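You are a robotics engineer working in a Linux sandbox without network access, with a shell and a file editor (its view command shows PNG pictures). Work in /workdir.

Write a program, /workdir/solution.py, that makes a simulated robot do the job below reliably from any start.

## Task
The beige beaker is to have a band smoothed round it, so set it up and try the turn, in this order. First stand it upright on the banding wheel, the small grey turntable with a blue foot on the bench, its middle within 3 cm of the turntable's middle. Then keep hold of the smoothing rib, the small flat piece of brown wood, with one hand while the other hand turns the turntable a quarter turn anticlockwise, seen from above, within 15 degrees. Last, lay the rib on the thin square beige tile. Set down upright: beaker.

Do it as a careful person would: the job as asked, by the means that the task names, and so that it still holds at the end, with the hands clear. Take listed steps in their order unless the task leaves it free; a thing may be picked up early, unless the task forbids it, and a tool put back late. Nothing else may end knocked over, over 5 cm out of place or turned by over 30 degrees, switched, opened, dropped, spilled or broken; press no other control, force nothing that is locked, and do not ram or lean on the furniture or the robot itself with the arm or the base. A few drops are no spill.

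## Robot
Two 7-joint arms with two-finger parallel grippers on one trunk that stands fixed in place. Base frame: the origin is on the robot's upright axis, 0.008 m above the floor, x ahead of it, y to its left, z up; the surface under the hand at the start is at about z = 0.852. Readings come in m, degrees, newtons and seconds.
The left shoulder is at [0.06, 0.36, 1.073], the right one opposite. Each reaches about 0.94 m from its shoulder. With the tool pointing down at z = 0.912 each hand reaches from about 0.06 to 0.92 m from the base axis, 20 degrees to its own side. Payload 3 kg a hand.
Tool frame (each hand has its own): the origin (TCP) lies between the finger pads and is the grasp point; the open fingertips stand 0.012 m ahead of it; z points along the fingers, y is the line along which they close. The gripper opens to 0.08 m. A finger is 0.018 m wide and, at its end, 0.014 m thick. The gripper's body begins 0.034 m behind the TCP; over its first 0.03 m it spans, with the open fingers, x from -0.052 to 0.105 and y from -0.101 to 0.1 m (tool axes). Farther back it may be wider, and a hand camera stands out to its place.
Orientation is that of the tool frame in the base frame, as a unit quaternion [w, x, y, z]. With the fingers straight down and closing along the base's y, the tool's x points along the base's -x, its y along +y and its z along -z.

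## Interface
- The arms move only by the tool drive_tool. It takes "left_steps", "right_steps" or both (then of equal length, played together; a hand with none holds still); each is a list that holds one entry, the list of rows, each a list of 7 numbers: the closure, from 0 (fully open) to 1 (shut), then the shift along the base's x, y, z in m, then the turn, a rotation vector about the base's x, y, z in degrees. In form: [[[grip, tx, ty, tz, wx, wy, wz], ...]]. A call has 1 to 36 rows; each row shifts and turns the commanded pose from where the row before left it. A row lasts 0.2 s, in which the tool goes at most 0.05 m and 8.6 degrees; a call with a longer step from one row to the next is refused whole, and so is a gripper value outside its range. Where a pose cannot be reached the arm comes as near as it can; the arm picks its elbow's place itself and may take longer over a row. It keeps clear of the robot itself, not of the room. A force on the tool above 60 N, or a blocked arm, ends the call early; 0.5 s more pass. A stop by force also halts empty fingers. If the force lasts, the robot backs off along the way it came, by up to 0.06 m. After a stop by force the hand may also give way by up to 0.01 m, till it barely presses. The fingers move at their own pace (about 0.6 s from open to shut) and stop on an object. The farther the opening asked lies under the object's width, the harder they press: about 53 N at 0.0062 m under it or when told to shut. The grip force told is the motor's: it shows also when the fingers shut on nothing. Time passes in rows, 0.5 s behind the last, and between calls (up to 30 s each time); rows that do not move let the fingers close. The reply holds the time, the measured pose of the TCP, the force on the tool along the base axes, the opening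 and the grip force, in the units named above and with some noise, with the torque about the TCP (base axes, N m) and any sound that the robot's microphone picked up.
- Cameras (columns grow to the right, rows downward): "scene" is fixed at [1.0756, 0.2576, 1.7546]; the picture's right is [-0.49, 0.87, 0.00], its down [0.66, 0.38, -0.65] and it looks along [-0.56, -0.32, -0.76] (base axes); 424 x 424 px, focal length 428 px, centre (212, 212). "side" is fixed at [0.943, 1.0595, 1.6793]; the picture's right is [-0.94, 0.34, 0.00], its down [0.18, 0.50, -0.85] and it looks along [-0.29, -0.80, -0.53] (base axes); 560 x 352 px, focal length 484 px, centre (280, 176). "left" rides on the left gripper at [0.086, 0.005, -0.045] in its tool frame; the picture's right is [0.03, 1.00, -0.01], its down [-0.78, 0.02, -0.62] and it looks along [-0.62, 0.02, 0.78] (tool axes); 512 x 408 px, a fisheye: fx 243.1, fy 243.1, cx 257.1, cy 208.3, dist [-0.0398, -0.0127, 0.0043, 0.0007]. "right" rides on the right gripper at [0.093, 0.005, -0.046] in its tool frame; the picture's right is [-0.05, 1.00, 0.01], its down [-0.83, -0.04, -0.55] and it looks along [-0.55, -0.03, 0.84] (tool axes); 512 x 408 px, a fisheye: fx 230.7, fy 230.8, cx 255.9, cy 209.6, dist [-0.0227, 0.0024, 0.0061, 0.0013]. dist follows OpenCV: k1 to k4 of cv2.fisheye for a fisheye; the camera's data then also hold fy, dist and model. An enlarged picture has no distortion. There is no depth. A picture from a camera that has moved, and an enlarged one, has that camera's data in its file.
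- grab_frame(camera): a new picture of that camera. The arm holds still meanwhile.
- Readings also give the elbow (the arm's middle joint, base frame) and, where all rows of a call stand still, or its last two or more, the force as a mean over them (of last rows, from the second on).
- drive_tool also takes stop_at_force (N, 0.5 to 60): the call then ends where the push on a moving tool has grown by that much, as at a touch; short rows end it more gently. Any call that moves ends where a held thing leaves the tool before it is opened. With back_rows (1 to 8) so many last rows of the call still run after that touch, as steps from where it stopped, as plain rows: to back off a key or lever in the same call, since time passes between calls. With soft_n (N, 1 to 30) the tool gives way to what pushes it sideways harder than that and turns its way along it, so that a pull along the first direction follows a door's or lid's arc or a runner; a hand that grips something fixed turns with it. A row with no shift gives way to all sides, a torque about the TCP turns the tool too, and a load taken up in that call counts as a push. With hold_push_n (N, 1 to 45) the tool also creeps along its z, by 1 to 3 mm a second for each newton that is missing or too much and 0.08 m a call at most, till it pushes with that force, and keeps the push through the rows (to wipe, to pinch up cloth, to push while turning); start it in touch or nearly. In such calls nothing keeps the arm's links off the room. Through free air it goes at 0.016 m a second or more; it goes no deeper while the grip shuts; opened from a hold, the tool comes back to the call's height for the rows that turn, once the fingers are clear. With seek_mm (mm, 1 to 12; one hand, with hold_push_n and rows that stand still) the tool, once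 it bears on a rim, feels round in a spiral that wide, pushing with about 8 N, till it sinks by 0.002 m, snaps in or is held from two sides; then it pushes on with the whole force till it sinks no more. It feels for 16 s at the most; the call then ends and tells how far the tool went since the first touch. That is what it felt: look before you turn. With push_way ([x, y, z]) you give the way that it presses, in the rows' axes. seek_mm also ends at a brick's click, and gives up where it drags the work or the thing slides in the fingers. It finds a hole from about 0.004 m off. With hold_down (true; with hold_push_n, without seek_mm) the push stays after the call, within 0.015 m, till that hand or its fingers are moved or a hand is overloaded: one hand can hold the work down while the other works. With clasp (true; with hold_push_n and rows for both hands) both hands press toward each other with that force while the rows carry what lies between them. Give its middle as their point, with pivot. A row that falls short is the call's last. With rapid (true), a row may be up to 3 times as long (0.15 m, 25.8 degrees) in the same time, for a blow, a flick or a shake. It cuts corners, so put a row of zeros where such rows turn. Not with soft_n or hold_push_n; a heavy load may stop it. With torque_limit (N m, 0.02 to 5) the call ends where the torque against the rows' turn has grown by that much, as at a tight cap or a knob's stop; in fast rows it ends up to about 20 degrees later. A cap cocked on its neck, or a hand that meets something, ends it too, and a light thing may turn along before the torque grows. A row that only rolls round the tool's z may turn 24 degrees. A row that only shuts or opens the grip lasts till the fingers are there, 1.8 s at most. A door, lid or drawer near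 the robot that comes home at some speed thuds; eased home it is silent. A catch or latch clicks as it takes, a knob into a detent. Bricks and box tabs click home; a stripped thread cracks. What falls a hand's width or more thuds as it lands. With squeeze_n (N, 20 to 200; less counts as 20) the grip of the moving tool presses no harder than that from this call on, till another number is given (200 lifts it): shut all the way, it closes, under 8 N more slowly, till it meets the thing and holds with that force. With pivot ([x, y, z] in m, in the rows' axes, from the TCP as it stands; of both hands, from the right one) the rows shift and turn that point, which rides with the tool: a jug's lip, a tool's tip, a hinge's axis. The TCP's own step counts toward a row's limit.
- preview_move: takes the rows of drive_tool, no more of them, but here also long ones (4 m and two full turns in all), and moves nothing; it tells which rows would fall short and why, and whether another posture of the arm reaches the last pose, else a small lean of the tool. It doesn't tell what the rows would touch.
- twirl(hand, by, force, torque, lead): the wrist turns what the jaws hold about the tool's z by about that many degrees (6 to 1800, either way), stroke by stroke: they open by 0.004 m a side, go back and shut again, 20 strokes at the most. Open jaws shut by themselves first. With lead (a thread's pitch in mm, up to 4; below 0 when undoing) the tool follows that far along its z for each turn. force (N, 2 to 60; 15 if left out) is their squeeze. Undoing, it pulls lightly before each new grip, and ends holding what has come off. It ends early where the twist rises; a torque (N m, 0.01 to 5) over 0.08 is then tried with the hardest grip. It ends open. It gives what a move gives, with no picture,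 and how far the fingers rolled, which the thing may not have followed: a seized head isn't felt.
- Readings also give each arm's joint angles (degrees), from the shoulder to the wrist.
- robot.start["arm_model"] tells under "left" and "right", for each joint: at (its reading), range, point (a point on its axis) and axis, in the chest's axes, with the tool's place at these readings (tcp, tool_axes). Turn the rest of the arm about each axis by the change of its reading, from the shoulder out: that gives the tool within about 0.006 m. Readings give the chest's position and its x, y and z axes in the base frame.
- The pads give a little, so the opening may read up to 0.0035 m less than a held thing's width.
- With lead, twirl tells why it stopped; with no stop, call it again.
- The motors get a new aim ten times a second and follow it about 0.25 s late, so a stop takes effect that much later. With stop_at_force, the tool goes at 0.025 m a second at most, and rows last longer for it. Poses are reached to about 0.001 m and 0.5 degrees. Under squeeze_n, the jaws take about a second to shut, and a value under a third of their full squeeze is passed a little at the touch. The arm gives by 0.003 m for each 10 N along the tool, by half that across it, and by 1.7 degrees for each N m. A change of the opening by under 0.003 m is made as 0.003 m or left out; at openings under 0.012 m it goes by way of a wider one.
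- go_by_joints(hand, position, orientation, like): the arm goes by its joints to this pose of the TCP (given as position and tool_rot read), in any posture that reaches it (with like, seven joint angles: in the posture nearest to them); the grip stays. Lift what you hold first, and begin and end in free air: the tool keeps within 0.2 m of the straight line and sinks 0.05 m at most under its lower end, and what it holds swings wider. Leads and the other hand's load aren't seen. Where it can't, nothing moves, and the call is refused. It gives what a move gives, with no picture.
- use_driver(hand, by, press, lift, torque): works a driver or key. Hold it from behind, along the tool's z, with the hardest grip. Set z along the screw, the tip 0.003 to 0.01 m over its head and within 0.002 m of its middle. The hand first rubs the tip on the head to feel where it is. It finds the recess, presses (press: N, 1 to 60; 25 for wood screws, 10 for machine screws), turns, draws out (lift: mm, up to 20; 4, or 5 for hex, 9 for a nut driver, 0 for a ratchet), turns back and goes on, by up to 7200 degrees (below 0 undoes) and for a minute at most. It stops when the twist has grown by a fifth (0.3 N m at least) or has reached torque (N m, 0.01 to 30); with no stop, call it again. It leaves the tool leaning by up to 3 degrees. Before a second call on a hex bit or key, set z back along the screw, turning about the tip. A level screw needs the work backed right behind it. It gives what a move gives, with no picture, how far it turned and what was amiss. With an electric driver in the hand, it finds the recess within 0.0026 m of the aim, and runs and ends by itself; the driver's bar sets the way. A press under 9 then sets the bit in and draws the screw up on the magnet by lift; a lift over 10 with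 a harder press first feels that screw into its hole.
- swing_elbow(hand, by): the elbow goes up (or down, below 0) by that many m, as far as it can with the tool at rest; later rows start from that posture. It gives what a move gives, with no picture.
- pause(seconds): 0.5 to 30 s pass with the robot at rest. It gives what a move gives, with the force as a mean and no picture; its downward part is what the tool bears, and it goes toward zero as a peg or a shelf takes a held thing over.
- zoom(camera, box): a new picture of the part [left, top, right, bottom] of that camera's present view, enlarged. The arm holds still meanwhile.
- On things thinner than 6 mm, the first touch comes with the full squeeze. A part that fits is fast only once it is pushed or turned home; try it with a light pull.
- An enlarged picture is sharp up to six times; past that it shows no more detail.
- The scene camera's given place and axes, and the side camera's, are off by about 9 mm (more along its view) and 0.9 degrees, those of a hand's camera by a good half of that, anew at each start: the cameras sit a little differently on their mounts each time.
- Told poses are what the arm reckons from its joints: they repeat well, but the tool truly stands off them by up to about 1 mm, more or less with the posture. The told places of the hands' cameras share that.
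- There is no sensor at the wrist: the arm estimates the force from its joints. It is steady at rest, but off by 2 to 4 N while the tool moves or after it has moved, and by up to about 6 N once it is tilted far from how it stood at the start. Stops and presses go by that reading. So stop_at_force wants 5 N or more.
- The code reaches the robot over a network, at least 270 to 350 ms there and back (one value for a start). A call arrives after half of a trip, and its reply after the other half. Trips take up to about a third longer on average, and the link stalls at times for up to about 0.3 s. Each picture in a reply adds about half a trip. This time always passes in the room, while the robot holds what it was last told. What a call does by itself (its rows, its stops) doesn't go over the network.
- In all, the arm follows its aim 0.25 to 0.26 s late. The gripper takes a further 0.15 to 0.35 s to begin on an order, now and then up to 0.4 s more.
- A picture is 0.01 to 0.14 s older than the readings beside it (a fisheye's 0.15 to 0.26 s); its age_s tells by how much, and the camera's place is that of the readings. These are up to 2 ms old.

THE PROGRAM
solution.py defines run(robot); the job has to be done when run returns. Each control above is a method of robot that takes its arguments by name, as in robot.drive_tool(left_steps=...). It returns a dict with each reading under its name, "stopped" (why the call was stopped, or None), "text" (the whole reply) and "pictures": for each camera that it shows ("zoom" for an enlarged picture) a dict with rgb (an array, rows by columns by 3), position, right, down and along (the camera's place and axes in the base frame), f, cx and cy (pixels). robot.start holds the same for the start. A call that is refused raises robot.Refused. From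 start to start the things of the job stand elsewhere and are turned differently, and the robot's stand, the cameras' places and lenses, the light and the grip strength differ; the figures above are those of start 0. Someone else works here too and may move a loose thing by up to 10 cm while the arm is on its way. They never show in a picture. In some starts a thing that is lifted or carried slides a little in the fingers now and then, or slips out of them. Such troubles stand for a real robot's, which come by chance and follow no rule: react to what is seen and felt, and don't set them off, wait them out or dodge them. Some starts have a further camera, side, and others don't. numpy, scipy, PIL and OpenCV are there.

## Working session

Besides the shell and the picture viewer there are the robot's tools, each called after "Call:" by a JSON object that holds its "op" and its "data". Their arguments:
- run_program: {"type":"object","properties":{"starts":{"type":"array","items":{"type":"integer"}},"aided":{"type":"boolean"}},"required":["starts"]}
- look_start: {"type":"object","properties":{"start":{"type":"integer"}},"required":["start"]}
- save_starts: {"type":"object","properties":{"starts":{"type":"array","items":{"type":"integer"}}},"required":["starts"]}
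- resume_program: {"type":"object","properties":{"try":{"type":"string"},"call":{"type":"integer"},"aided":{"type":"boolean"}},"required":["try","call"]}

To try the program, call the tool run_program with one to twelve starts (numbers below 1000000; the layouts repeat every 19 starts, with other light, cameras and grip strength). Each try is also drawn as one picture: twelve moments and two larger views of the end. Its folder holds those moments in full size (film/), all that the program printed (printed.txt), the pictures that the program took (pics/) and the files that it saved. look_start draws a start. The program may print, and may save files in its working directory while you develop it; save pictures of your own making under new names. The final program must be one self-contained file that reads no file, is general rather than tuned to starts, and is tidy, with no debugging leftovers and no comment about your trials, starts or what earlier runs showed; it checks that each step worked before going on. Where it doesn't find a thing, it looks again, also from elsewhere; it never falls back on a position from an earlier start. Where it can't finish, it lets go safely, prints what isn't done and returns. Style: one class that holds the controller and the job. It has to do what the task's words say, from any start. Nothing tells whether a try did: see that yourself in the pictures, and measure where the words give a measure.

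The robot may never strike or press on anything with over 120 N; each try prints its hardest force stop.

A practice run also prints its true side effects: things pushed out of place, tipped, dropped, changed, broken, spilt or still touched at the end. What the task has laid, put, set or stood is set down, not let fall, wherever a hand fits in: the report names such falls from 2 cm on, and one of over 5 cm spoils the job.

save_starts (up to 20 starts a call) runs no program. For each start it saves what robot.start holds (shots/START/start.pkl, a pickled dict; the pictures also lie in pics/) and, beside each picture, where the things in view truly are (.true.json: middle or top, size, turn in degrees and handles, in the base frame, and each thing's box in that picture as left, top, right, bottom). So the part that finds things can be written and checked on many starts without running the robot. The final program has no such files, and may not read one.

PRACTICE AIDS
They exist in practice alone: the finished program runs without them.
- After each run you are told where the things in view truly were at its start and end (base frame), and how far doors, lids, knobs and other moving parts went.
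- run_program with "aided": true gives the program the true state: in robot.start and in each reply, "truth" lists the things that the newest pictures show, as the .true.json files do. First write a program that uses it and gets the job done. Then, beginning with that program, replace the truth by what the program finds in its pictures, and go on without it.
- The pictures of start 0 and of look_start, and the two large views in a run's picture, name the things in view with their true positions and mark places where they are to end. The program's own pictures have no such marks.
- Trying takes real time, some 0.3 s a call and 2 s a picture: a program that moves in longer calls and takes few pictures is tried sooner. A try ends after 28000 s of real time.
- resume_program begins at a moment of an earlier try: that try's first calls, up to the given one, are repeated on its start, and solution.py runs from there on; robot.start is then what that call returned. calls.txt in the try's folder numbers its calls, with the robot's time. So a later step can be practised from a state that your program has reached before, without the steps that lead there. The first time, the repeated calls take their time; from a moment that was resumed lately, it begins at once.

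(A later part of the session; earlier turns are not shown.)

View /workdir/pics/m_scene_0.png

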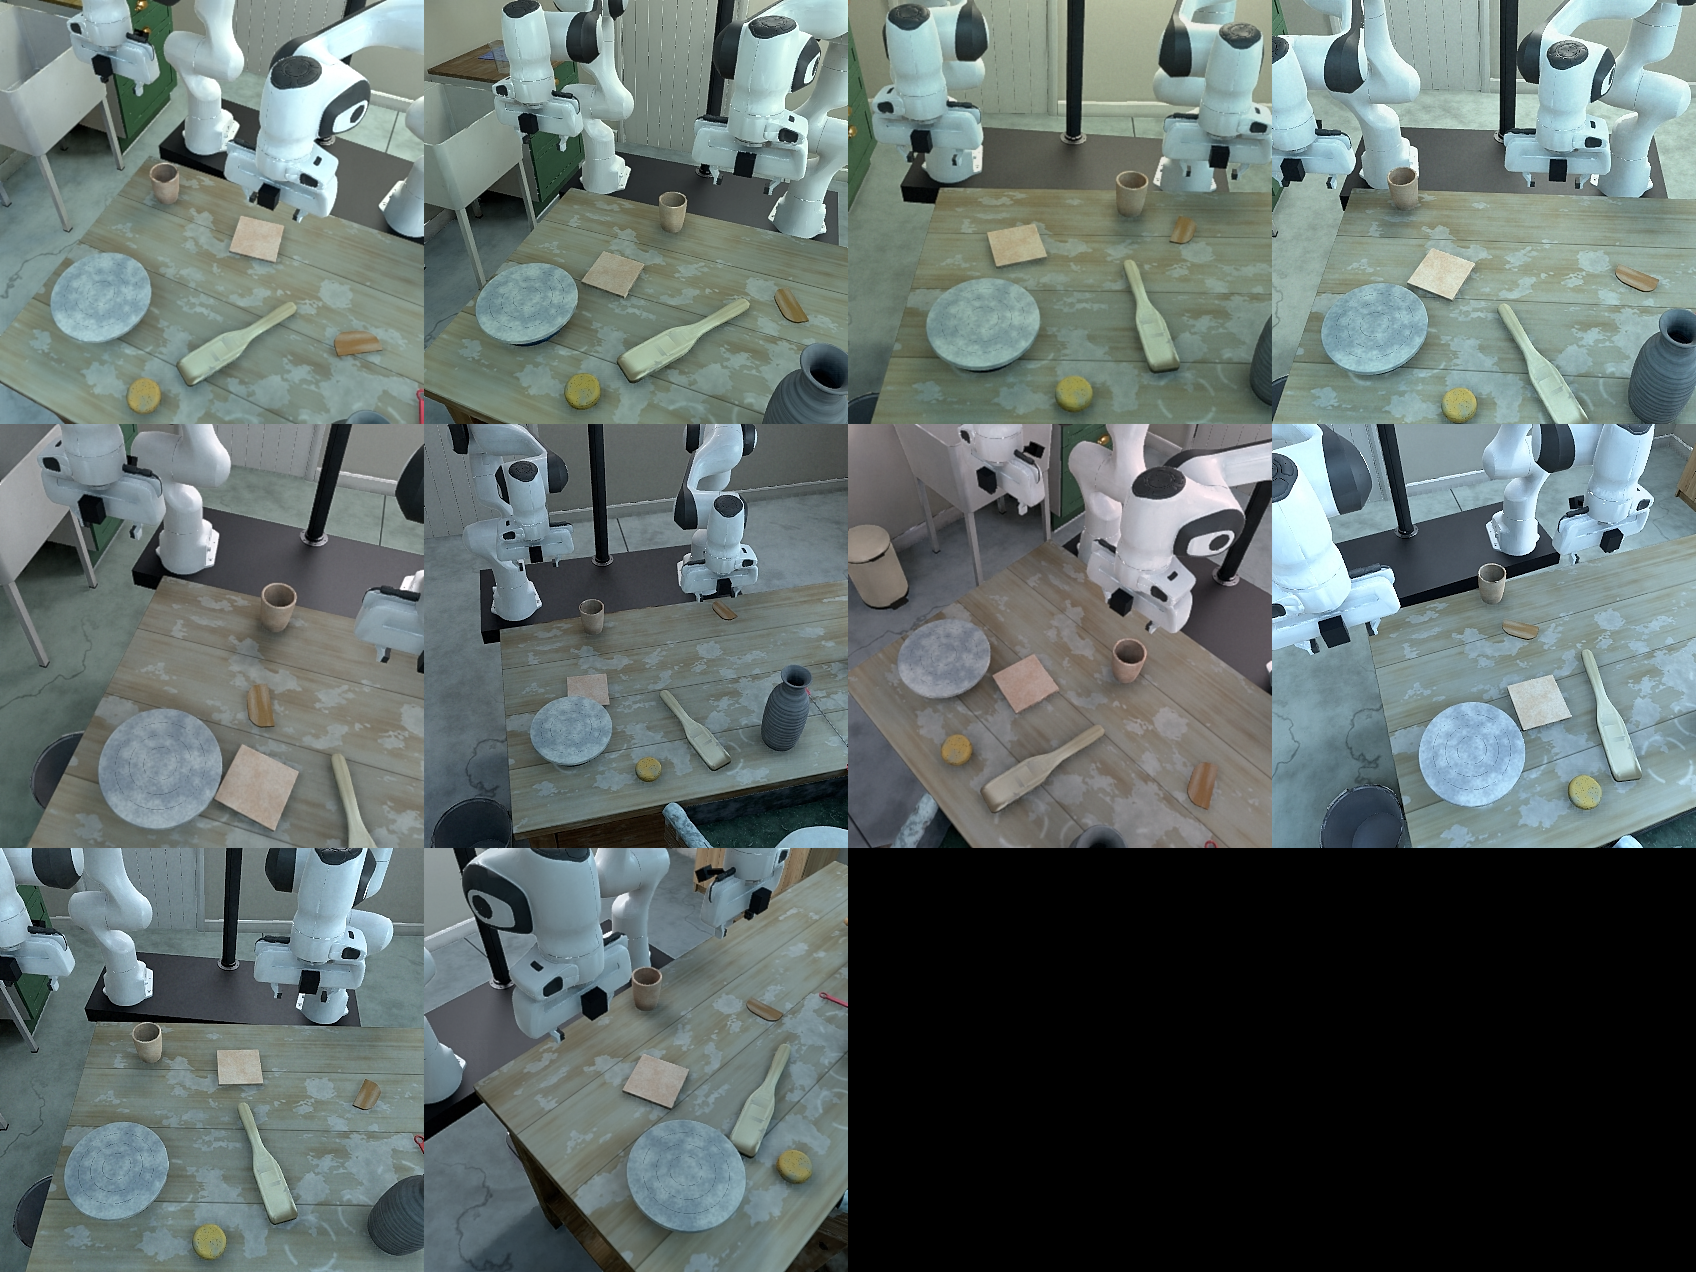

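View /workdir/pics/m_scene_1.png

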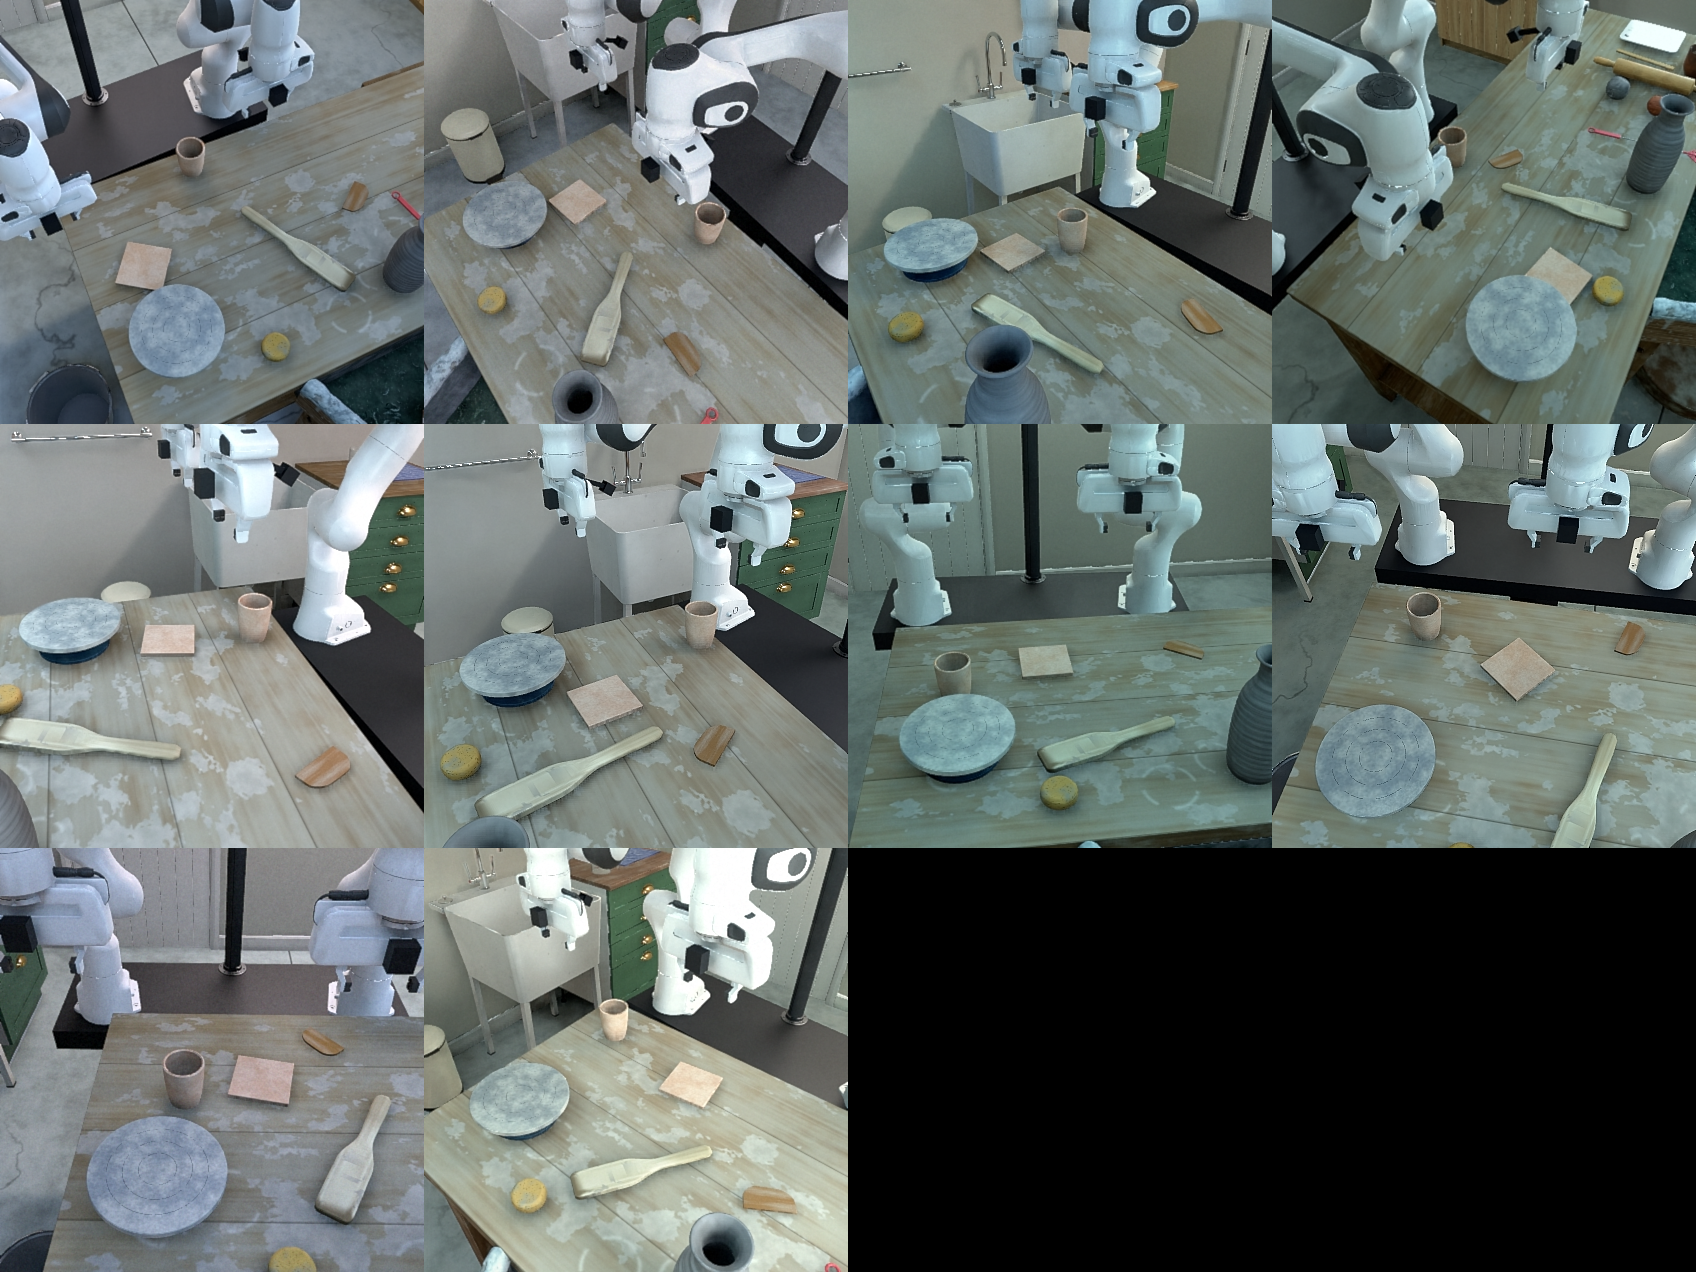

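View /workdir/pics/m_left_0.png

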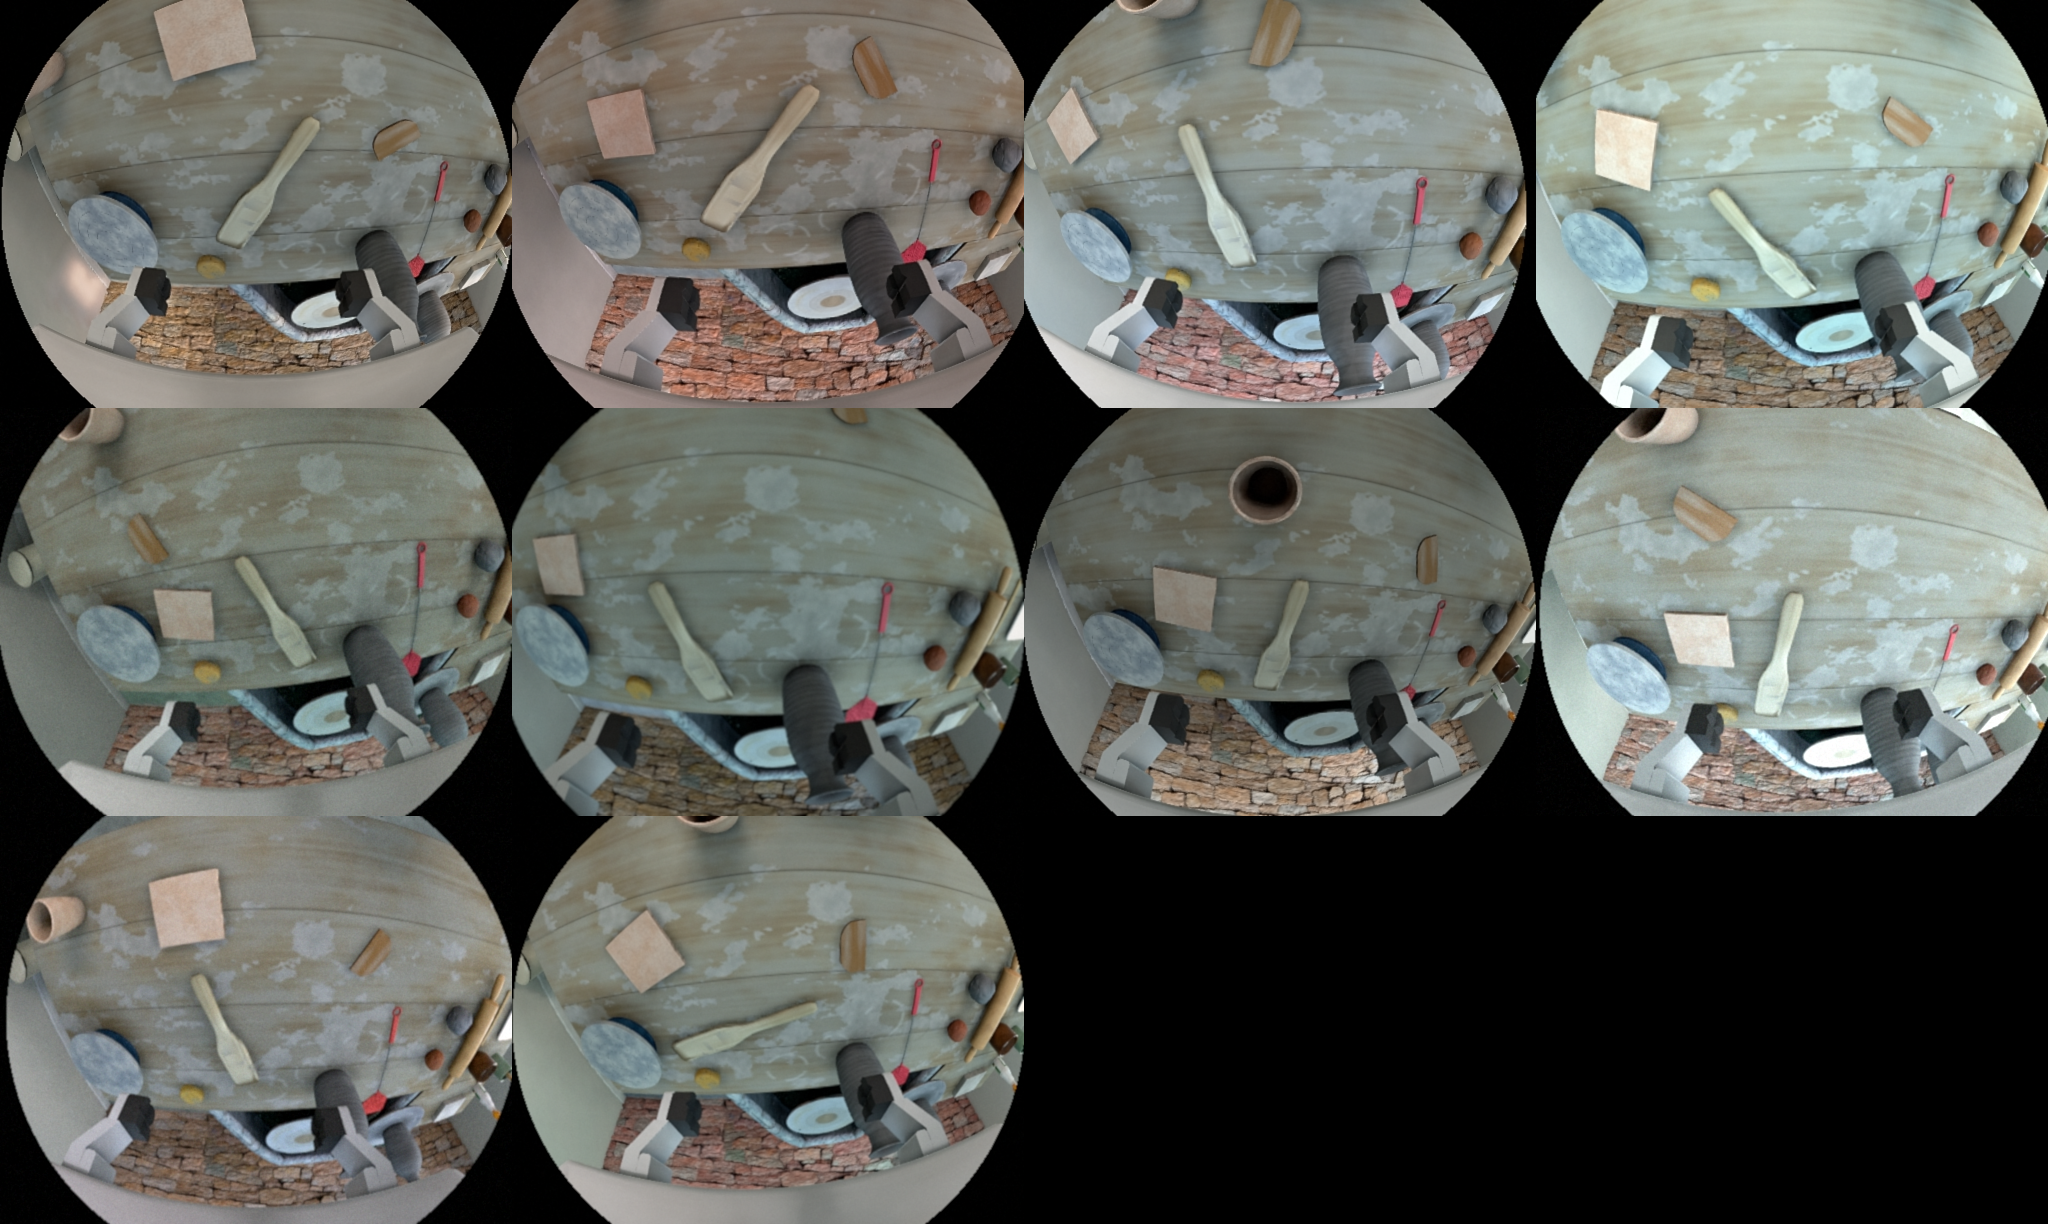

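```bash
cd /workdir; cat > solution.py <<'EOF'
import numpy as np, time
from scipy.spatial.transform import Rotation as Rot
def run(robot):
    s=robot.start
    print([m for m in dir(robot) if not m.startswith('_')])
    print(type(s.get('truth')), s.get('truth'))
    r=robot.drive_tool(right_steps=[[[0,0.01,0,0,0,0,0]]*3])
    print(r['text']); print(list(r.keys()), list(r['pictures']))
    r=robot.preview_move(right_steps=[[[0,0.6,0,0,0,0,0]]])
    print(r)
    r=robot.preview_move(right_steps=[[[0,0.1,0,0,0,0,90],[0,0,0,0,0,0,90],[0,0,0,0,0,0,90]]])
    print(r)
    r=robot.preview_move(right_steps=[[[0,0.1,0,0,0,0,0]]])
    print(r)
    for cam,box in [('side',[140,140,240,215]),('side',[262,115,322,175]),('side',[288,260,348,320]),('side',[265,60,365,160]),('scene',[220,120,345,245]),('left',[355,100,440,180]),('right',[265,85,340,160]),('left',[80,250,200,370])]:
        r=robot.zoom(camera=cam,box=box)
        p=r['pictures']['zoom']
        print(cam,{k:(v if k!='rgb' else v.shape) for k,v in p.items()})
    print(r['text'], list(r.keys()))
EOF
```

```text
(no output)
```

Call:
{"op": "run_program", "data": {"starts": [0], "aided": true}}

```text
start 0: the program ran to its end; ended at 7 s after 12 calls; force stops 0; side effects: none; picture: runs/002_start0/film.png
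truly, at the start (base frame, m): biscuit beaker middle [0.429, -0.266, 0.9], turned 168.0 degrees; banding wheel top [0.787, -0.196, 0.915], turned -73.0 degrees; wooden rib middle [0.584, 0.334, 0.855], turned 127.0 degrees; banding wheel top middle [0.787, -0.196, 0.908], turned to -0.0 degrees (shut 0.0, open 360.0); large biscuit tile middle [0.441, 0.023, 0.857], turned 103.0 degrees; wooden paddle middle [0.703, 0.112, 0.859], turned -28.0 degrees; slim clay bottle middle [0.846, 0.373, 0.981]
truly, at the end (base frame, m): biscuit beaker middle [0.429, -0.266, 0.9], turned 168.0 degrees; banding wheel top [0.787, -0.196, 0.915], turned -73.0 degrees; wooden rib middle [0.584, 0.334, 0.855], turned 127.0 degrees; banding wheel top middle [0.787, -0.196, 0.908], turned to -0.0 degrees (shut 0.0, open 360.0); large biscuit tile middle [0.441, 0.023, 0.857], turned 103.0 degrees; wooden paddle middle [0.703, 0.112, 0.859], turned -28.0 degrees; slim clay bottle middle [0.846, 0.373, 0.981]
truly, parts that move: banding wheel top turns from 0 (shut) to 360 (open) degrees: -0 at the start, -0 to -0 on the way, -0 at the end
0.061, 0.015], 'yaw': -28.0, 'tilt': 0, 'foot_top_z': [0.852, 0.867]}, {'name': 'slim clay bottle', 'centre': [0.846, 0.373, 0.981], 'corners': [[0.9, 0.364, 0.957], [0.856, 0.427, 0.957], [0.792, 0.383, 0.957], [0.836, 0.319, 0.957]], 'top_z': 1.115}], 'pictures': {}}
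side {'position': array([0.943 , 1.0595, 1.6793]), 'right': array([-0.9388,  0.3446,  0.    ]), 'down': array([ 0.1827,  0.4977, -0.8479]), 'along': array([-0.2922, -0.7959, -0.5302]), 'f': 2269.5, 'cx': 702.4, 'cy': 169.0, 'age_s': 0.126, 'rgb': (352, 560, 3)}
side {'position': array([0.943 , 1.0595, 1.6793]), 'right': array([-0.9388,  0.3446,  0.    ]), 'down': array([ 0.1827,  0.4977, -0.8479]), 'along': array([-0.2922, -0.7959, -0.5302]), 'f': 2836.9, 'cx': 209.6, 'cy': 357.9, 'age_s': 0.091, 'rgb': (352, 560, 3)}
side {'position': array([0.943 , 1.0595, 1.6793]), 'right': array([-0.9388,  0.3446,  0.    ]), 'down': array([ 0.1827,  0.4977, -0.8479]), 'along': array([-0.2922, -0.7959, -0.5302]), 'f': 2836.9, 'cx': 57.1, 'cy': -492.8, 'age_s': 0.066, 'rgb': (352, 560, 3)}
side {'position': array([0.943 , 1.0595, 1.6793]), 'right': array([-0.9388,  0.3446,  0.    ]), 'down': array([ 0.1827,  0.4977, -0.8479]), 'along': array([-0.2922, -0.7959, -0.5302]), 'f': 1702.1, 'cx': 156.8, 'cy': 408.3, 'age_s': 0.088, 'rgb': (352, 560, 3)}
scene {'position': array([1.0756, 0.2576, 1.7546]), 'right': array([-0.4946,  0.8691,  0.    ]), 'down': array([ 0.6623,  0.3769, -0.6475]), 'along': array([-0.5628, -0.3202, -0.7621]), 'f': 1452.6, 'cx': -27.1, 'cy': 312.1, 'age_s': 0.109, 'rgb': (424, 424, 3)}
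left {'position': array([0.472 , 0.0986, 1.1935]), 'right': array([-0.0319,  0.9995,  0.007 ]), 'down': array([0.7825, 0.0207, 0.6223]), 'along': array([ 0.6219,  0.0254, -0.7828]), 'f': 759.3, 'cx': -328.0, 'cy': 551.9, 'age_s': 0.167, 'rgb': (512, 512, 3)}
right {'position': array([ 0.3938, -0.3276,  1.262 ]), 'right': array([ 0.0535,  0.9985, -0.0038]), 'down': array([ 0.8349, -0.0427,  0.5487]), 'along': array([ 0.5478, -0.0325, -0.836 ]), 'f': 1217.3, 'cx': -31.4, 'cy': 778.3, 'age_s': 0.198, 'rgb': (512, 512, 3)}
left {'position': array([0.472 , 0.0986, 1.1935]), 'right': array([-0.032 ,  0.9995,  0.007 ]), 'down': array([0.7825, 0.0207, 0.6223]), 'along': array([ 0.6219,  0.0254, -0.7828]), 'f': 504.3, 'cx': 634.2, 'cy': -78.5, 'age_s': 0.164, 'rgb': (512, 512, 3)}
2.07 times; it has an f, cx and cy of its own ['stopped', 'text', '2.07 times; it has an f, cx and cy of its own', 'truth', 'pictures']
```

```bash
cd /workdir; ls -R runs/002_start0; cut -c1-900 runs/002_start0/printed.txt | head -40; cat runs/002_start0/calls.txt | cut -c1-200
cat > mont.py <<'EOF'
import sys
from PIL import Image
def mont(files,out,cols=3,size=None):
    ims=[Image.open(f).convert('RGB') if isinstance(f,str) else Image.fromarray(f).convert('RGB') for f in files]
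    if size:
        ims=[im.resize((int(im.size[0]*size/max(im.size)),int(im.size[1]*size/max(im.size))),Image.LANCZOS) for im in ims]
    w=max(i.size[0] for i in ims);h=max(i.size[1] for i in ims)
    rows=(len(ims)+cols-1)//cols
    M=Image.new('RGB',(w*cols,h*rows))
    for i,im in enumerate(ims): M.paste(im,((i%cols)*w,(i//cols)*h))
    M.save(out)
if __name__=='__main__':
    mont(sys.argv[4:],sys.argv[1],int(sys.argv[2]),int(sys.argv[3]) or None)
EOF
python3 mont.py pics/a.png 4 420 runs/002_start0/pics/*zoom*.png
```

```text
runs/002_start0:
calls.txt
film
film.png
pics
printed.txt
solution.py

runs/002_start0/film:
00_0s.png
01_0s.png
02_0s.png
03_5s.png
04_5s.png
05_5s.png
06_5s.png
07_5s.png
08_5s.png
09_7s.png
10_7s.png
11_7s.png

runs/002_start0/pics:
000_left.json
000_left.png
000_right.json
000_right.png
000_scene.json
000_scene.png
000_side.json
000_side.png
005_zoom.json
005_zoom.png
006_zoom.json
006_zoom.png
007_zoom.json
007_zoom.png
008_zoom.json
008_zoom.png
009_zoom.json
009_zoom.png
010_zoom.json
010_zoom.png
012_zoom.json
012_zoom.png
013_zoom.json
013_zoom.png
['Refused', 'start']
<class 'list'> [{'name': 'biscuit beaker', 'centre': [0.429, -0.266, 0.9], 'size': [0.078, 0.078, 0.095], 'yaw': 168.0, 'tilt': 0, 'foot_top_z': [0.852, 0.947]}, {'name': 'banding wheel', 'top': [0.787, -0.196, 0.915], 'size': [0.15, 0.15], 'yaw': -73.0}, {'name': 'wooden rib', 'centre': [0.584, 0.334, 0.855], 'size': [0.1, 0.05, 0.006], 'yaw': 127.0, 'tilt': 0, 'foot_top_z': [0.852, 0.858]}, {'name': 'banding wheel top', 'centre': [0.787, -0.196, 0.908], 'handles': [[0.681, -0.227, 0.909]], 'moves': 'turns', 'axis': [0.0, 0.0, 1.0], 'pivot': [0.787, -0.196, 0.901], 'now': -0.0, 'shut_open': [0.0, 360.0]}, {'name': 'large biscuit tile', 'centre': [0.441, 0.023, 0.857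], 'size': [0.12, 0.12, 0.011], 'yaw': 103.0, 'tilt': 0, 'foot_top_z': [0.852, 0.863]}, {'name': 'wooden paddle', 'centre': [0.703, 0.112, 0.859], 'size': [0.299, 0.061, 0.015], 'yaw': -28.0, 'tilt': 0, 'foot_top_z': [0.852, 
t: 1.3
left_position: [0.558, 0.0932, 1.1487]
left_tool_rot: [0.0, 0.0, 1.0, 0.0]
left_ft_force: [-1.3, 0.4, -0.4]
left_ft_torque: [-0.03, -0.15, -0.01]
left_opening: 0.08
left_finger_force: 0.2
left_joint angles: [21.7, 0.6, 6.5, 106.3, -0.1, 73.1, 28.2]
left_elbow: [0.1359, 0.3199, 1.388]
right_position: [0.4878, -0.332, 1.2156]
right_tool_rot: [-0.002, 0.0, 1.0, 0.0]
right_ft_force: [0.8, 0.7, -1.4]
right_ft_torque: [-0.2, 0.05, 0.04]
right_opening: 0.08
right_finger_force: 0.0
right_joint angles: [0.3, -23.5, 2.8, 121.6, 1.1, 82.1, 2.7]
right_elbow: [0.0101, -0.3561, 1.3961]
right joints allow a turn about the tool's z of: [180.0, -270.0]
chest position: [-0.0001, -0.0001, 1.0731]
chest axes: [[1.0, 0.0, 0.0002], [0.0, 1.0, 0.0], [-0.0002, 0.0, 1.0]]
['stopped', 'text', 't', 'left_position', 'left_tool_rot', 'left_ft_force', 'left_ft_torque', 'left_opening', 'left_finger_force', 'left_joint angles', 'left_elbow', 'right_position', 'right_tool_rot', 'right_ft_force', 'right_ft_torque', 'right_opening', 'right_finger_force', 'right_joint angles', 'right_elbow', "right joints allow a turn about the tool's z of", 'chest position', 'chest axes', 'truth', 'pictures'] []
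{'stopped': None, 'text': 'right hand would fall short: row 1 (row 1: the arm is stretched; short by 0.312 m and 0.0 degrees; no clear posture reaches the last pose from here)', 'right hand would fall short': 'row 1 (row 1: the arm is stretched; short by 0.312 m and 0.0 degrees; no clear posture reaches the last pose from here)', 'truth': [{'name': 'biscuit beaker', 'centre': [0.429, -0.266, 0.9], 'size': [0.078, 0.078, 0.095], 'yaw': 168.0, 'tilt': 0, 'foot_top_z': [0.852, 0.947]}, {'name': 'banding wheel', 'top': [0.787, -0.196, 0.915], 'size': [0.15, 0.15], 'yaw': -73.0}, {'name': 'wooden rib', 'centre': [0.584, 0.334, 0.855], 'size': [0.1, 0.05, 0.006], 'yaw': 127.0, 'tilt': 0, 'foot_top_z': [0.852, 0.858]}, {'name': 'banding wheel top', 'centre': [0.787, -0.196, 0.908], 'handles': [[0.681, -0.227, 0.909]], 'moves': 'turns', 'axis': [0.0, 0.0, 1.0], 'pivot': [0.787, -0.196, 0.901], '
{'stopped': None, 'text': 'right hand would fall short: row 3 (row 3: joint 7 at its end (1 is at the shoulder); short by 0.0 m and 8.0 degrees; another posture of the arm reaches the last pose)', 'right hand would fall short': 'row 3 (row 3: joint 7 at its end (1 is at the shoulder); short by 0.0 m and 8.0 degrees; another posture of the arm reaches the last pose)', 'truth': [{'name': 'biscuit beaker', 'centre': [0.429, -0.266, 0.9], 'size': [0.078, 0.078, 0.095], 'yaw': 168.0, 'tilt': 0, 'foot_top_z': [0.852, 0.947]}, {'name': 'banding wheel', 'top': [0.787, -0.196, 0.915], 'size': [0.15, 0.15], 'yaw': -73.0}, {'name': 'wooden rib', 'centre': [0.584, 0.334, 0.855], 'size': [0.1, 0.05, 0.006], 'yaw': 127.0, 'tilt': 0, 'foot_top_z': [0.852, 0.858]}, {'name': 'banding wheel top', 'centre': [0.787, -0.196, 0.908], 'handles': [[0.681, -0.227, 0.909]], 'moves': 'turns', 'axis': [0.0, 0.0, 1.
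{'stopped': None, 'text': 'every row is in reach', 'every row is in reach': '', 'truth': [{'name': 'biscuit beaker', 'centre': [0.429, -0.266, 0.9], 'size': [0.078, 0.078, 0.095], 'yaw': 168.0, 'tilt': 0, 'foot_top_z': [0.852, 0.947]}, {'name': 'banding wheel', 'top': [0.787, -0.196, 0.915], 'size': [0.15, 0.15], 'yaw': -73.0}, {'name': 'wooden rib', 'centre': [0.584, 0.334, 0.855], 'size': [0.1, 0.05, 0.006], 'yaw': 127.0, 'tilt': 0, 'foot_top_z': [0.852, 0.858]}, {'name': 'banding wheel top', 'centre': [0.787, -0.196, 0.908], 'handles': [[0.681, -0.227, 0.909]], 'moves': 'turns', 'axis': [0.0, 0.0, 1.0], 'pivot': [0.787, -0.196, 0.901], 'now': -0.0, 'shut_open': [0.0, 360.0]}, {'name': 'large biscuit tile', 'centre': [0.441, 0.023, 0.857], 'size': [0.12, 0.12, 0.011], 'yaw': 103.0, 'tilt': 0, 'foot_top_z': [0.852, 0.863]}, {'name': 'wooden paddle', 'centre': [0.703, 0.112, 0.859], 'siz
side {'position': array([0.943 , 1.0595, 1.6793]), 'right': array([-0.9388,  0.3446,  0.    ]), 'down': array([ 0.1827,  0.4977, -0.8479]), 'along': array([-0.2922, -0.7959, -0.5302]), 'f': 2269.5, 'cx': 702.4, 'cy': 169.0, 'age_s': 0.126, 'rgb': (352, 560, 3)}
side {'position': array([0.943 , 1.0595, 1.6793]), 'right': array([-0.9388,  0.3446,  0.    ]), 'down': array([ 0.1827,  0.4977, -0.8479]), 'along': array([-0.2922, -0.7959, -0.5302]), 'f': 2836.9, 'cx': 209.6, 'cy': 357.9, 'age_s': 0.091, 'rgb': (352, 560, 3)}
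side {'position': array([0.943 , 1.0595, 1.6793]), 'right': array([-0.9388,  0.3446,  0.    ]), 'down': array([ 0.1827,  0.4977, -0.8479]), 'along': array([-0.2922, -0.7959, -0.5302]), 'f': 2836.9, 'cx': 57.1, 'cy': -492.8, 'age_s': 0.066, 'rgb': (352, 560, 3)}
side {'position': array([0.943 , 1.0595, 1.6793]), 'right': array([-0.9388,  0.3446,  0.    ]), 'down': array([ 0.1827,  0.4977, -0.8479]), 'along': array([-0.2922, -0.7959, -0.5302]), 'f': 1702.1, 'cx': 156.8, 'cy': 408.3, 'age_s': 0.088, 'rgb': (352, 560, 3)}
scene {'position': array([1.0756, 0.2576, 1.7546]), 'right': array([-0.4946,  0.8691,  0.    ]), 'down': array([ 0.6623,  0.3769, -0.6475]), 'along': array([-0.5628, -0.3202, -0.7621]), 'f': 1452.6, 'cx': -27.1, 'cy': 312.1, 'age_s': 0.109, 'rgb': (424, 424, 3)}
left {'position': array([0.472 , 0.0986, 1.1935]), 'right': array([-0.0319,  0.9995,  0.007 ]), 'down': array([0.7825, 0.0207, 0.6223]), 'along': array([ 0.6219,  0.0254, -0.7828]), 'f': 759.3, 'cx': -328.0, 'cy': 551.9, 'age_s': 0.167, 'rgb': (512, 512, 3)}
right {'position': array([ 0.3938, -0.3276,  1.262 ]), 'right': array([ 0.0535,  0.9985, -0.0038]), 'down': array([ 0.8349, -0.0427,  0.5487]), 'along': array([ 0.5478, -0.0325, -0.836 ]), 'f': 1217.3, 'cx': -31.4, 'cy': 778.3, 'age_s': 0.198, 'rgb': (512, 512, 3)}
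left {'position': array([0.472 , 0.0986, 1.1935]), 'right': array([-0.032 ,  0.9995,  0.007 ]), 'down': array([0.7825, 0.0207, 0.6223]), 'along': array([ 0.6219,  0.0254, -0.7828]), 'f': 504.3, 'cx': 634.2, 'cy': -78.5, 'age_s': 0.164, 'rgb': (512, 512, 3)}
2.07 times; it has an f, cx and cy of its own ['stopped', 'text', '2.07 times; it has an f, cx and cy of its own', 'truth', 'pictures']
1 1.3 s drive_tool
2 1.6 s preview_move
3 2.0 s preview_move
4 2.4 s preview_move
5 2.7 s zoom
6 3.2 s zoom
7 3.7 s zoom
8 4.2 s zoom
9 4.7 s zoom
10 5.2 s zoom
11 5.7 s zoom
12 6.2 s zoom
```

View /workdir/pics/a.png

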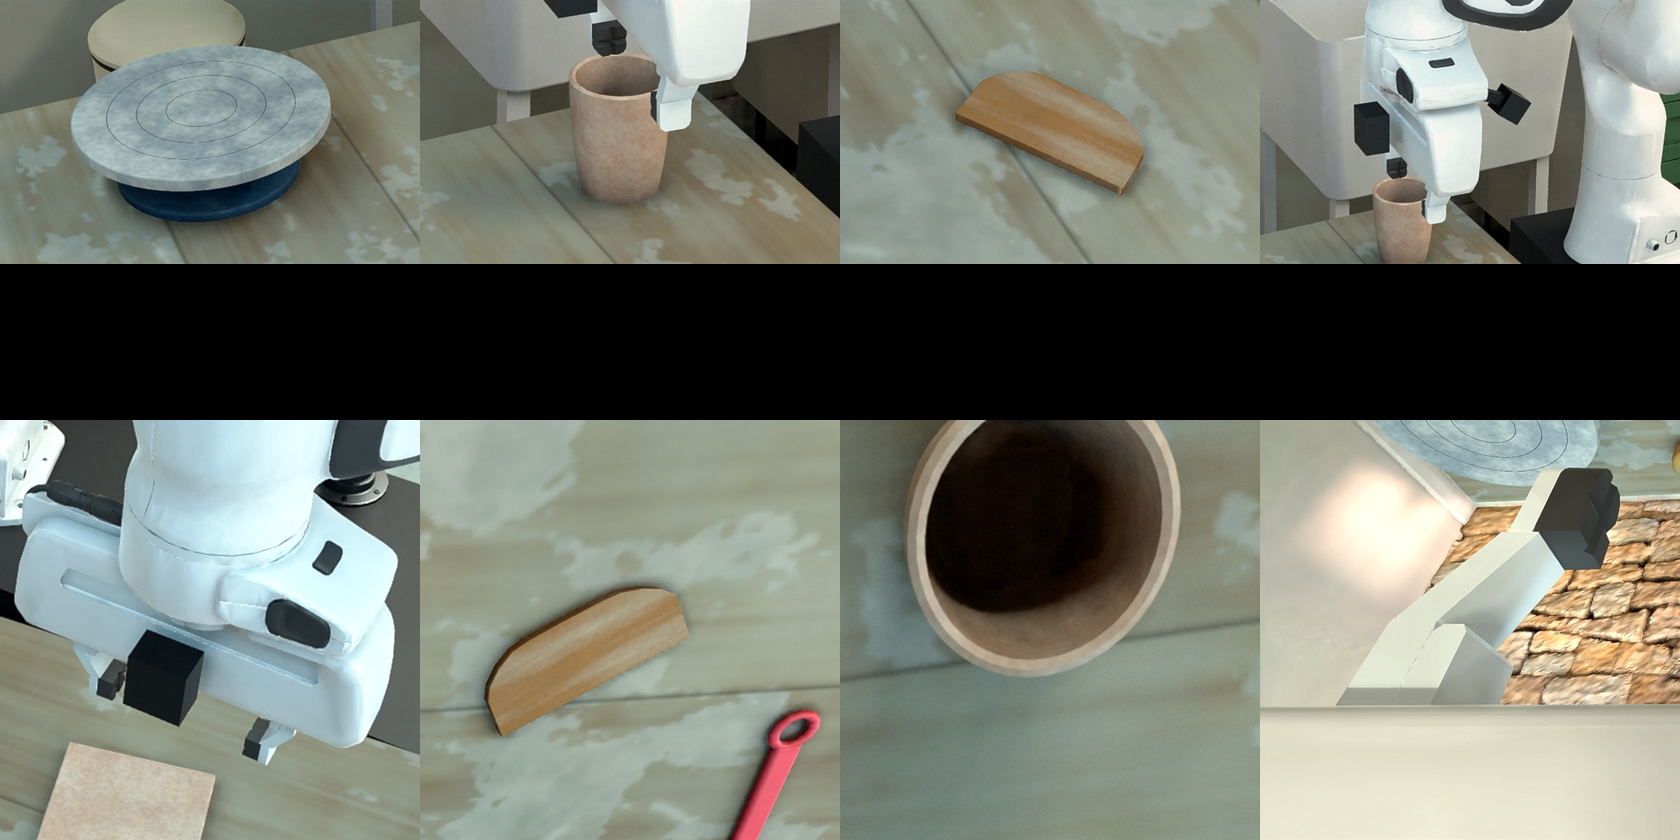

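```bash
cd /workdir; cat > solution.py <<'EOF'
import numpy as np, pickle
from scipy.spatial.transform import Rotation as Rot
DOWN=np.diag([-1.,1,-1])
SIDE={'left':1,'right':-1}
def frame(yaw,pitch=0,roll=0):
    return Rot.from_euler('ZYX',[yaw,pitch,roll],degrees=True).as_matrix()@DOWN
def unit(a): return np.array([np.cos(np.radians(a)),np.sin(np.radians(a))])
class J:
    def __init__(s,robot):
        s.r=robot; s.st=robot.start; s.grip={'left':0.,'right':0.}; s.yaw={'left':0.,'right':0.}
        s.T={}; s.note(robot.start); s.pics=[]
        for c,p in robot.start['pictures'].items(): s.keep(c,p,'start')
    def note(s,r):
        for t in r.get('truth',[]): s.T[t['name']]=t
    def keep(s,c,p,tag):
        d=dict(p); d['cam']=c; d['tag']=tag; d['truth']=dict(s.T)
        if c in SIDE: d['tcp']=s.st[c+'_position']; d['quat']=s.st[c+'_tool_rot']
        s.pics.append(d)
    def look(s,c,tag):
        r=s.r.grab_frame(camera=c); s.note(r); s.keep(c,r['pictures'][c],tag); return r
    def pose(s,h):
        q=s.st[h+'_tool_rot']; R=Rot.from_quat([q[1],q[2],q[3],q[0]]).as_matrix()
        e=Rot.from_matrix(R@DOWN).as_euler('ZYX',degrees=True)
        e[0]=s.yaw[h]+(e[0]-s.yaw[h]+180)%360-180
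        return np.r_[s.st[h+'_position'],e]
    def rows(s,h,way,step,turn):
        a=s.pose(h); out=[]
        for b in way:
            b=np.r_[b,np.zeros(6-len(b))]
            n=int(np.ceil(max(np.linalg.norm(b[:3]-a[:3])/step,np.linalg.norm(b[3:]-a[3:])/turn,1e-6)))
            prev=a
            for i in range(1,n+1):
                c=a+(b-a)*i/n
                out.append([s.grip[h],*(c[:3]-prev[:3]),*Rot.from_matrix(frame(*c[3:])@frame(*prev[3:]).T).as_rotvec(degrees=True)])
                prev=c
            a=b
        s.yaw[h]=a[3]
        return [[float(v) for v in r] for r in out]
    def send(s,R,tag='',**kw):
        n=max(len(v) for v in R.values())
        for h in R: R[h]=R[h]+[[s.grip[h],0,0,0,0,0,0]]*(n-len(R[h]))
        for i in range(0,n,36):
            s.st=s.r.drive_tool(**{h+'_steps':[v[i:i+36]] for h,v in R.items()},**kw); s.note(s.st)
            if s.st['stopped']: break
        for h in R: print(tag,h,'t',s.st['t'],np.round(s.pose(h),4).tolist(),'F',s.st[h+'_ft_force'],'T',s.st[h+'_ft_torque'],'o',s.st[h+'_opening'],s.st[h+'_finger_force'],s.st[h+'_joint angles'],s.st['stopped'],[ (k,s.st[k]) for k in s.st if k not in s.r.start and 'allow' not in k])
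    def go(s,tag='',step=0.04,turn=7.5,left=None,right=None,**kw):
        s.send({h:s.rows(h,w,step,turn) for h,w in (('left',left),('right',right)) if w is not None},tag,**kw)
    def jaw(s,h,g,**kw):
        s.grip[h]=g; s.send({h:[[g,0,0,0,0,0,0]]*3},'jaw',**kw)
    def show(s,*names):
        s.look('scene','chk')
        for n in names: print('   TRUE',{k:v for k,v in s.T[n].items() if k in('name','centre','yaw','tilt','now','foot_top_z')})
    def run(s):
        z=1.2
        for x,y,yaw,pitch in [(0.42,0.24,0,25),(0.58,0.30,-60,10),(0.50,0.22,50,30),(0.36,0.40,-20,10)]:
            s.go('survey',left=[[x,y,z,yaw,pitch]],right=[[x,-y,z,-yaw,pitch]])
            r=s.look('left','survey'); s.look('right','survey')
        print(r['text'],list(r))
        s.look('scene','survey')
        B=s.T['biscuit beaker']; W=s.T['banding wheel top']; z0=B['foot_top_z'][0]
        b=np.array(B['centre'][:2]); w=np.array(W['centre'][:2])
        sh=np.array([0.06,-0.36])
        yaw=np.degrees(np.arctan2(*(b-sh)[::-1]))+20
        g=b+0.036*unit(yaw+90)
        s.grip['right']=0.5
        s.go('over',right=[[*g,z0+0.2,yaw,0]]); s.look('right','beaker')
        s.go('over',right=[[*g,z0+0.125,yaw,0]]); s.look('right','beaker')
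        s.go('down',right=[[*g,z0+0.077,yaw,0]],stop_at_force=8)
        s.jaw('right',1,squeeze_n=40)
        s.show('biscuit beaker')
        s.go('lift',right=[[*g,z0+0.077+0.03,yaw,0]],step=0.015)
        s.jaw('right',1)
        s.look('right','held'); s.show('biscuit beaker')
        yaw2=np.degrees(np.arctan2(*(w-sh)[::-1]))+80
        g2=w+0.036*unit(yaw2+90)
        s.go('carry',right=[[*g,z0+0.077+0.085,yaw,0],[*g2,z0+0.077+0.085,yaw2,0]],step=0.03)
        s.look('right','held'); s.show('biscuit beaker')
        s.go('set',right=[[*g2,z0+0.077+0.055,yaw2,0]],step=0.003,stop_at_force=6)
        s.jaw('right',1)
        s.show('biscuit beaker')
        s.jaw('right',0.6)
        s.go('up',right=[[*g2,z0+0.22,yaw2,0]],step=0.02)
        s.show('biscuit beaker','banding wheel top')
        az=np.degrees(np.arctan2(*(w-sh)[::-1]))
        view=[*(w-0.03*unit(az)),z0+0.26,az,20]
        # rib
        Rb=s.T['wooden rib']; c=np.array(Rb['centre'][:2]); ry=(Rb['yaw']+90+30)%180-90-30
        s.go('overrib',left=[[*c,z0+0.16,ry,0]],right=[view]); s.look('left','rib'); s.look('right','wheel')
        s.go('overrib',left=[[*c,z0+0.04,ry,0]]); s.look('left','rib')
        s.go('touch',left=[[*c,z0+0.004,ry,0]],step=0.003,stop_at_force=6)
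        s.jaw('left',0)
        p=s.pose('left'); p[2]+=0.0015
        s.go('back',left=[p])
        s.jaw('left',1,squeeze_n=40)
        s.show('wooden rib')
        s.go('lift',left=[[*c,z0+0.05,ry,0]],step=0.015)
        s.look('left','ribheld'); s.show('wooden rib')
        # turn
        s.grip['right']=1
        def at(a,h): return [*(w-0.094*unit(az+a)),h,az+a,-18]
        s.go('pre',right=[at(-45,z0+0.22),at(-45,z0+0.063+0.035)])
        s.go('touch',right=[at(-45,z0+0.063)],step=0.003,stop_at_force=6)
        s.jaw('right',1)
        s.show('banding wheel top')
        h=s.pose('right')[2]
        for k in range(3):
            s.go('turn',right=[at(a,h) for a in np.linspace(-45+30*k,-15+30*k,9)[1:]])
            s.show('banding wheel top')
        s.go('up',right=[at(45,h+0.03)],step=0.01)
        s.show('banding wheel top')
        s.go('view',right=[at(45,z0+0.22),view]); s.look('right','wheel')
        s.show('banding wheel top','biscuit beaker')
        Tl=s.T['large biscuit tile']; t=np.array(Tl['centre'][:2])
        s.go('park',right=[[0.4,-0.42,1.2,0,0]])
        s.go('tile',left=[[*t,z0+0.06,-30,0]],step=0.03); s.look('left','tile')
        s.go('set',left=[[*t,z0+0.015,-30,0]],step=0.003,stop_at_force=6)
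        s.jaw('left',0.1)
        s.go('up',left=[[*t,z0+0.16,-30,0]]); s.look('left','ribontile')
        s.show('wooden rib')
def run(robot):
    j=J(robot)
    try: j.run()
    finally: pickle.dump(j.pics,open('pics.pkl','wb'))
EOF
cp solution.py proto.py
```

```text
(no output)
```

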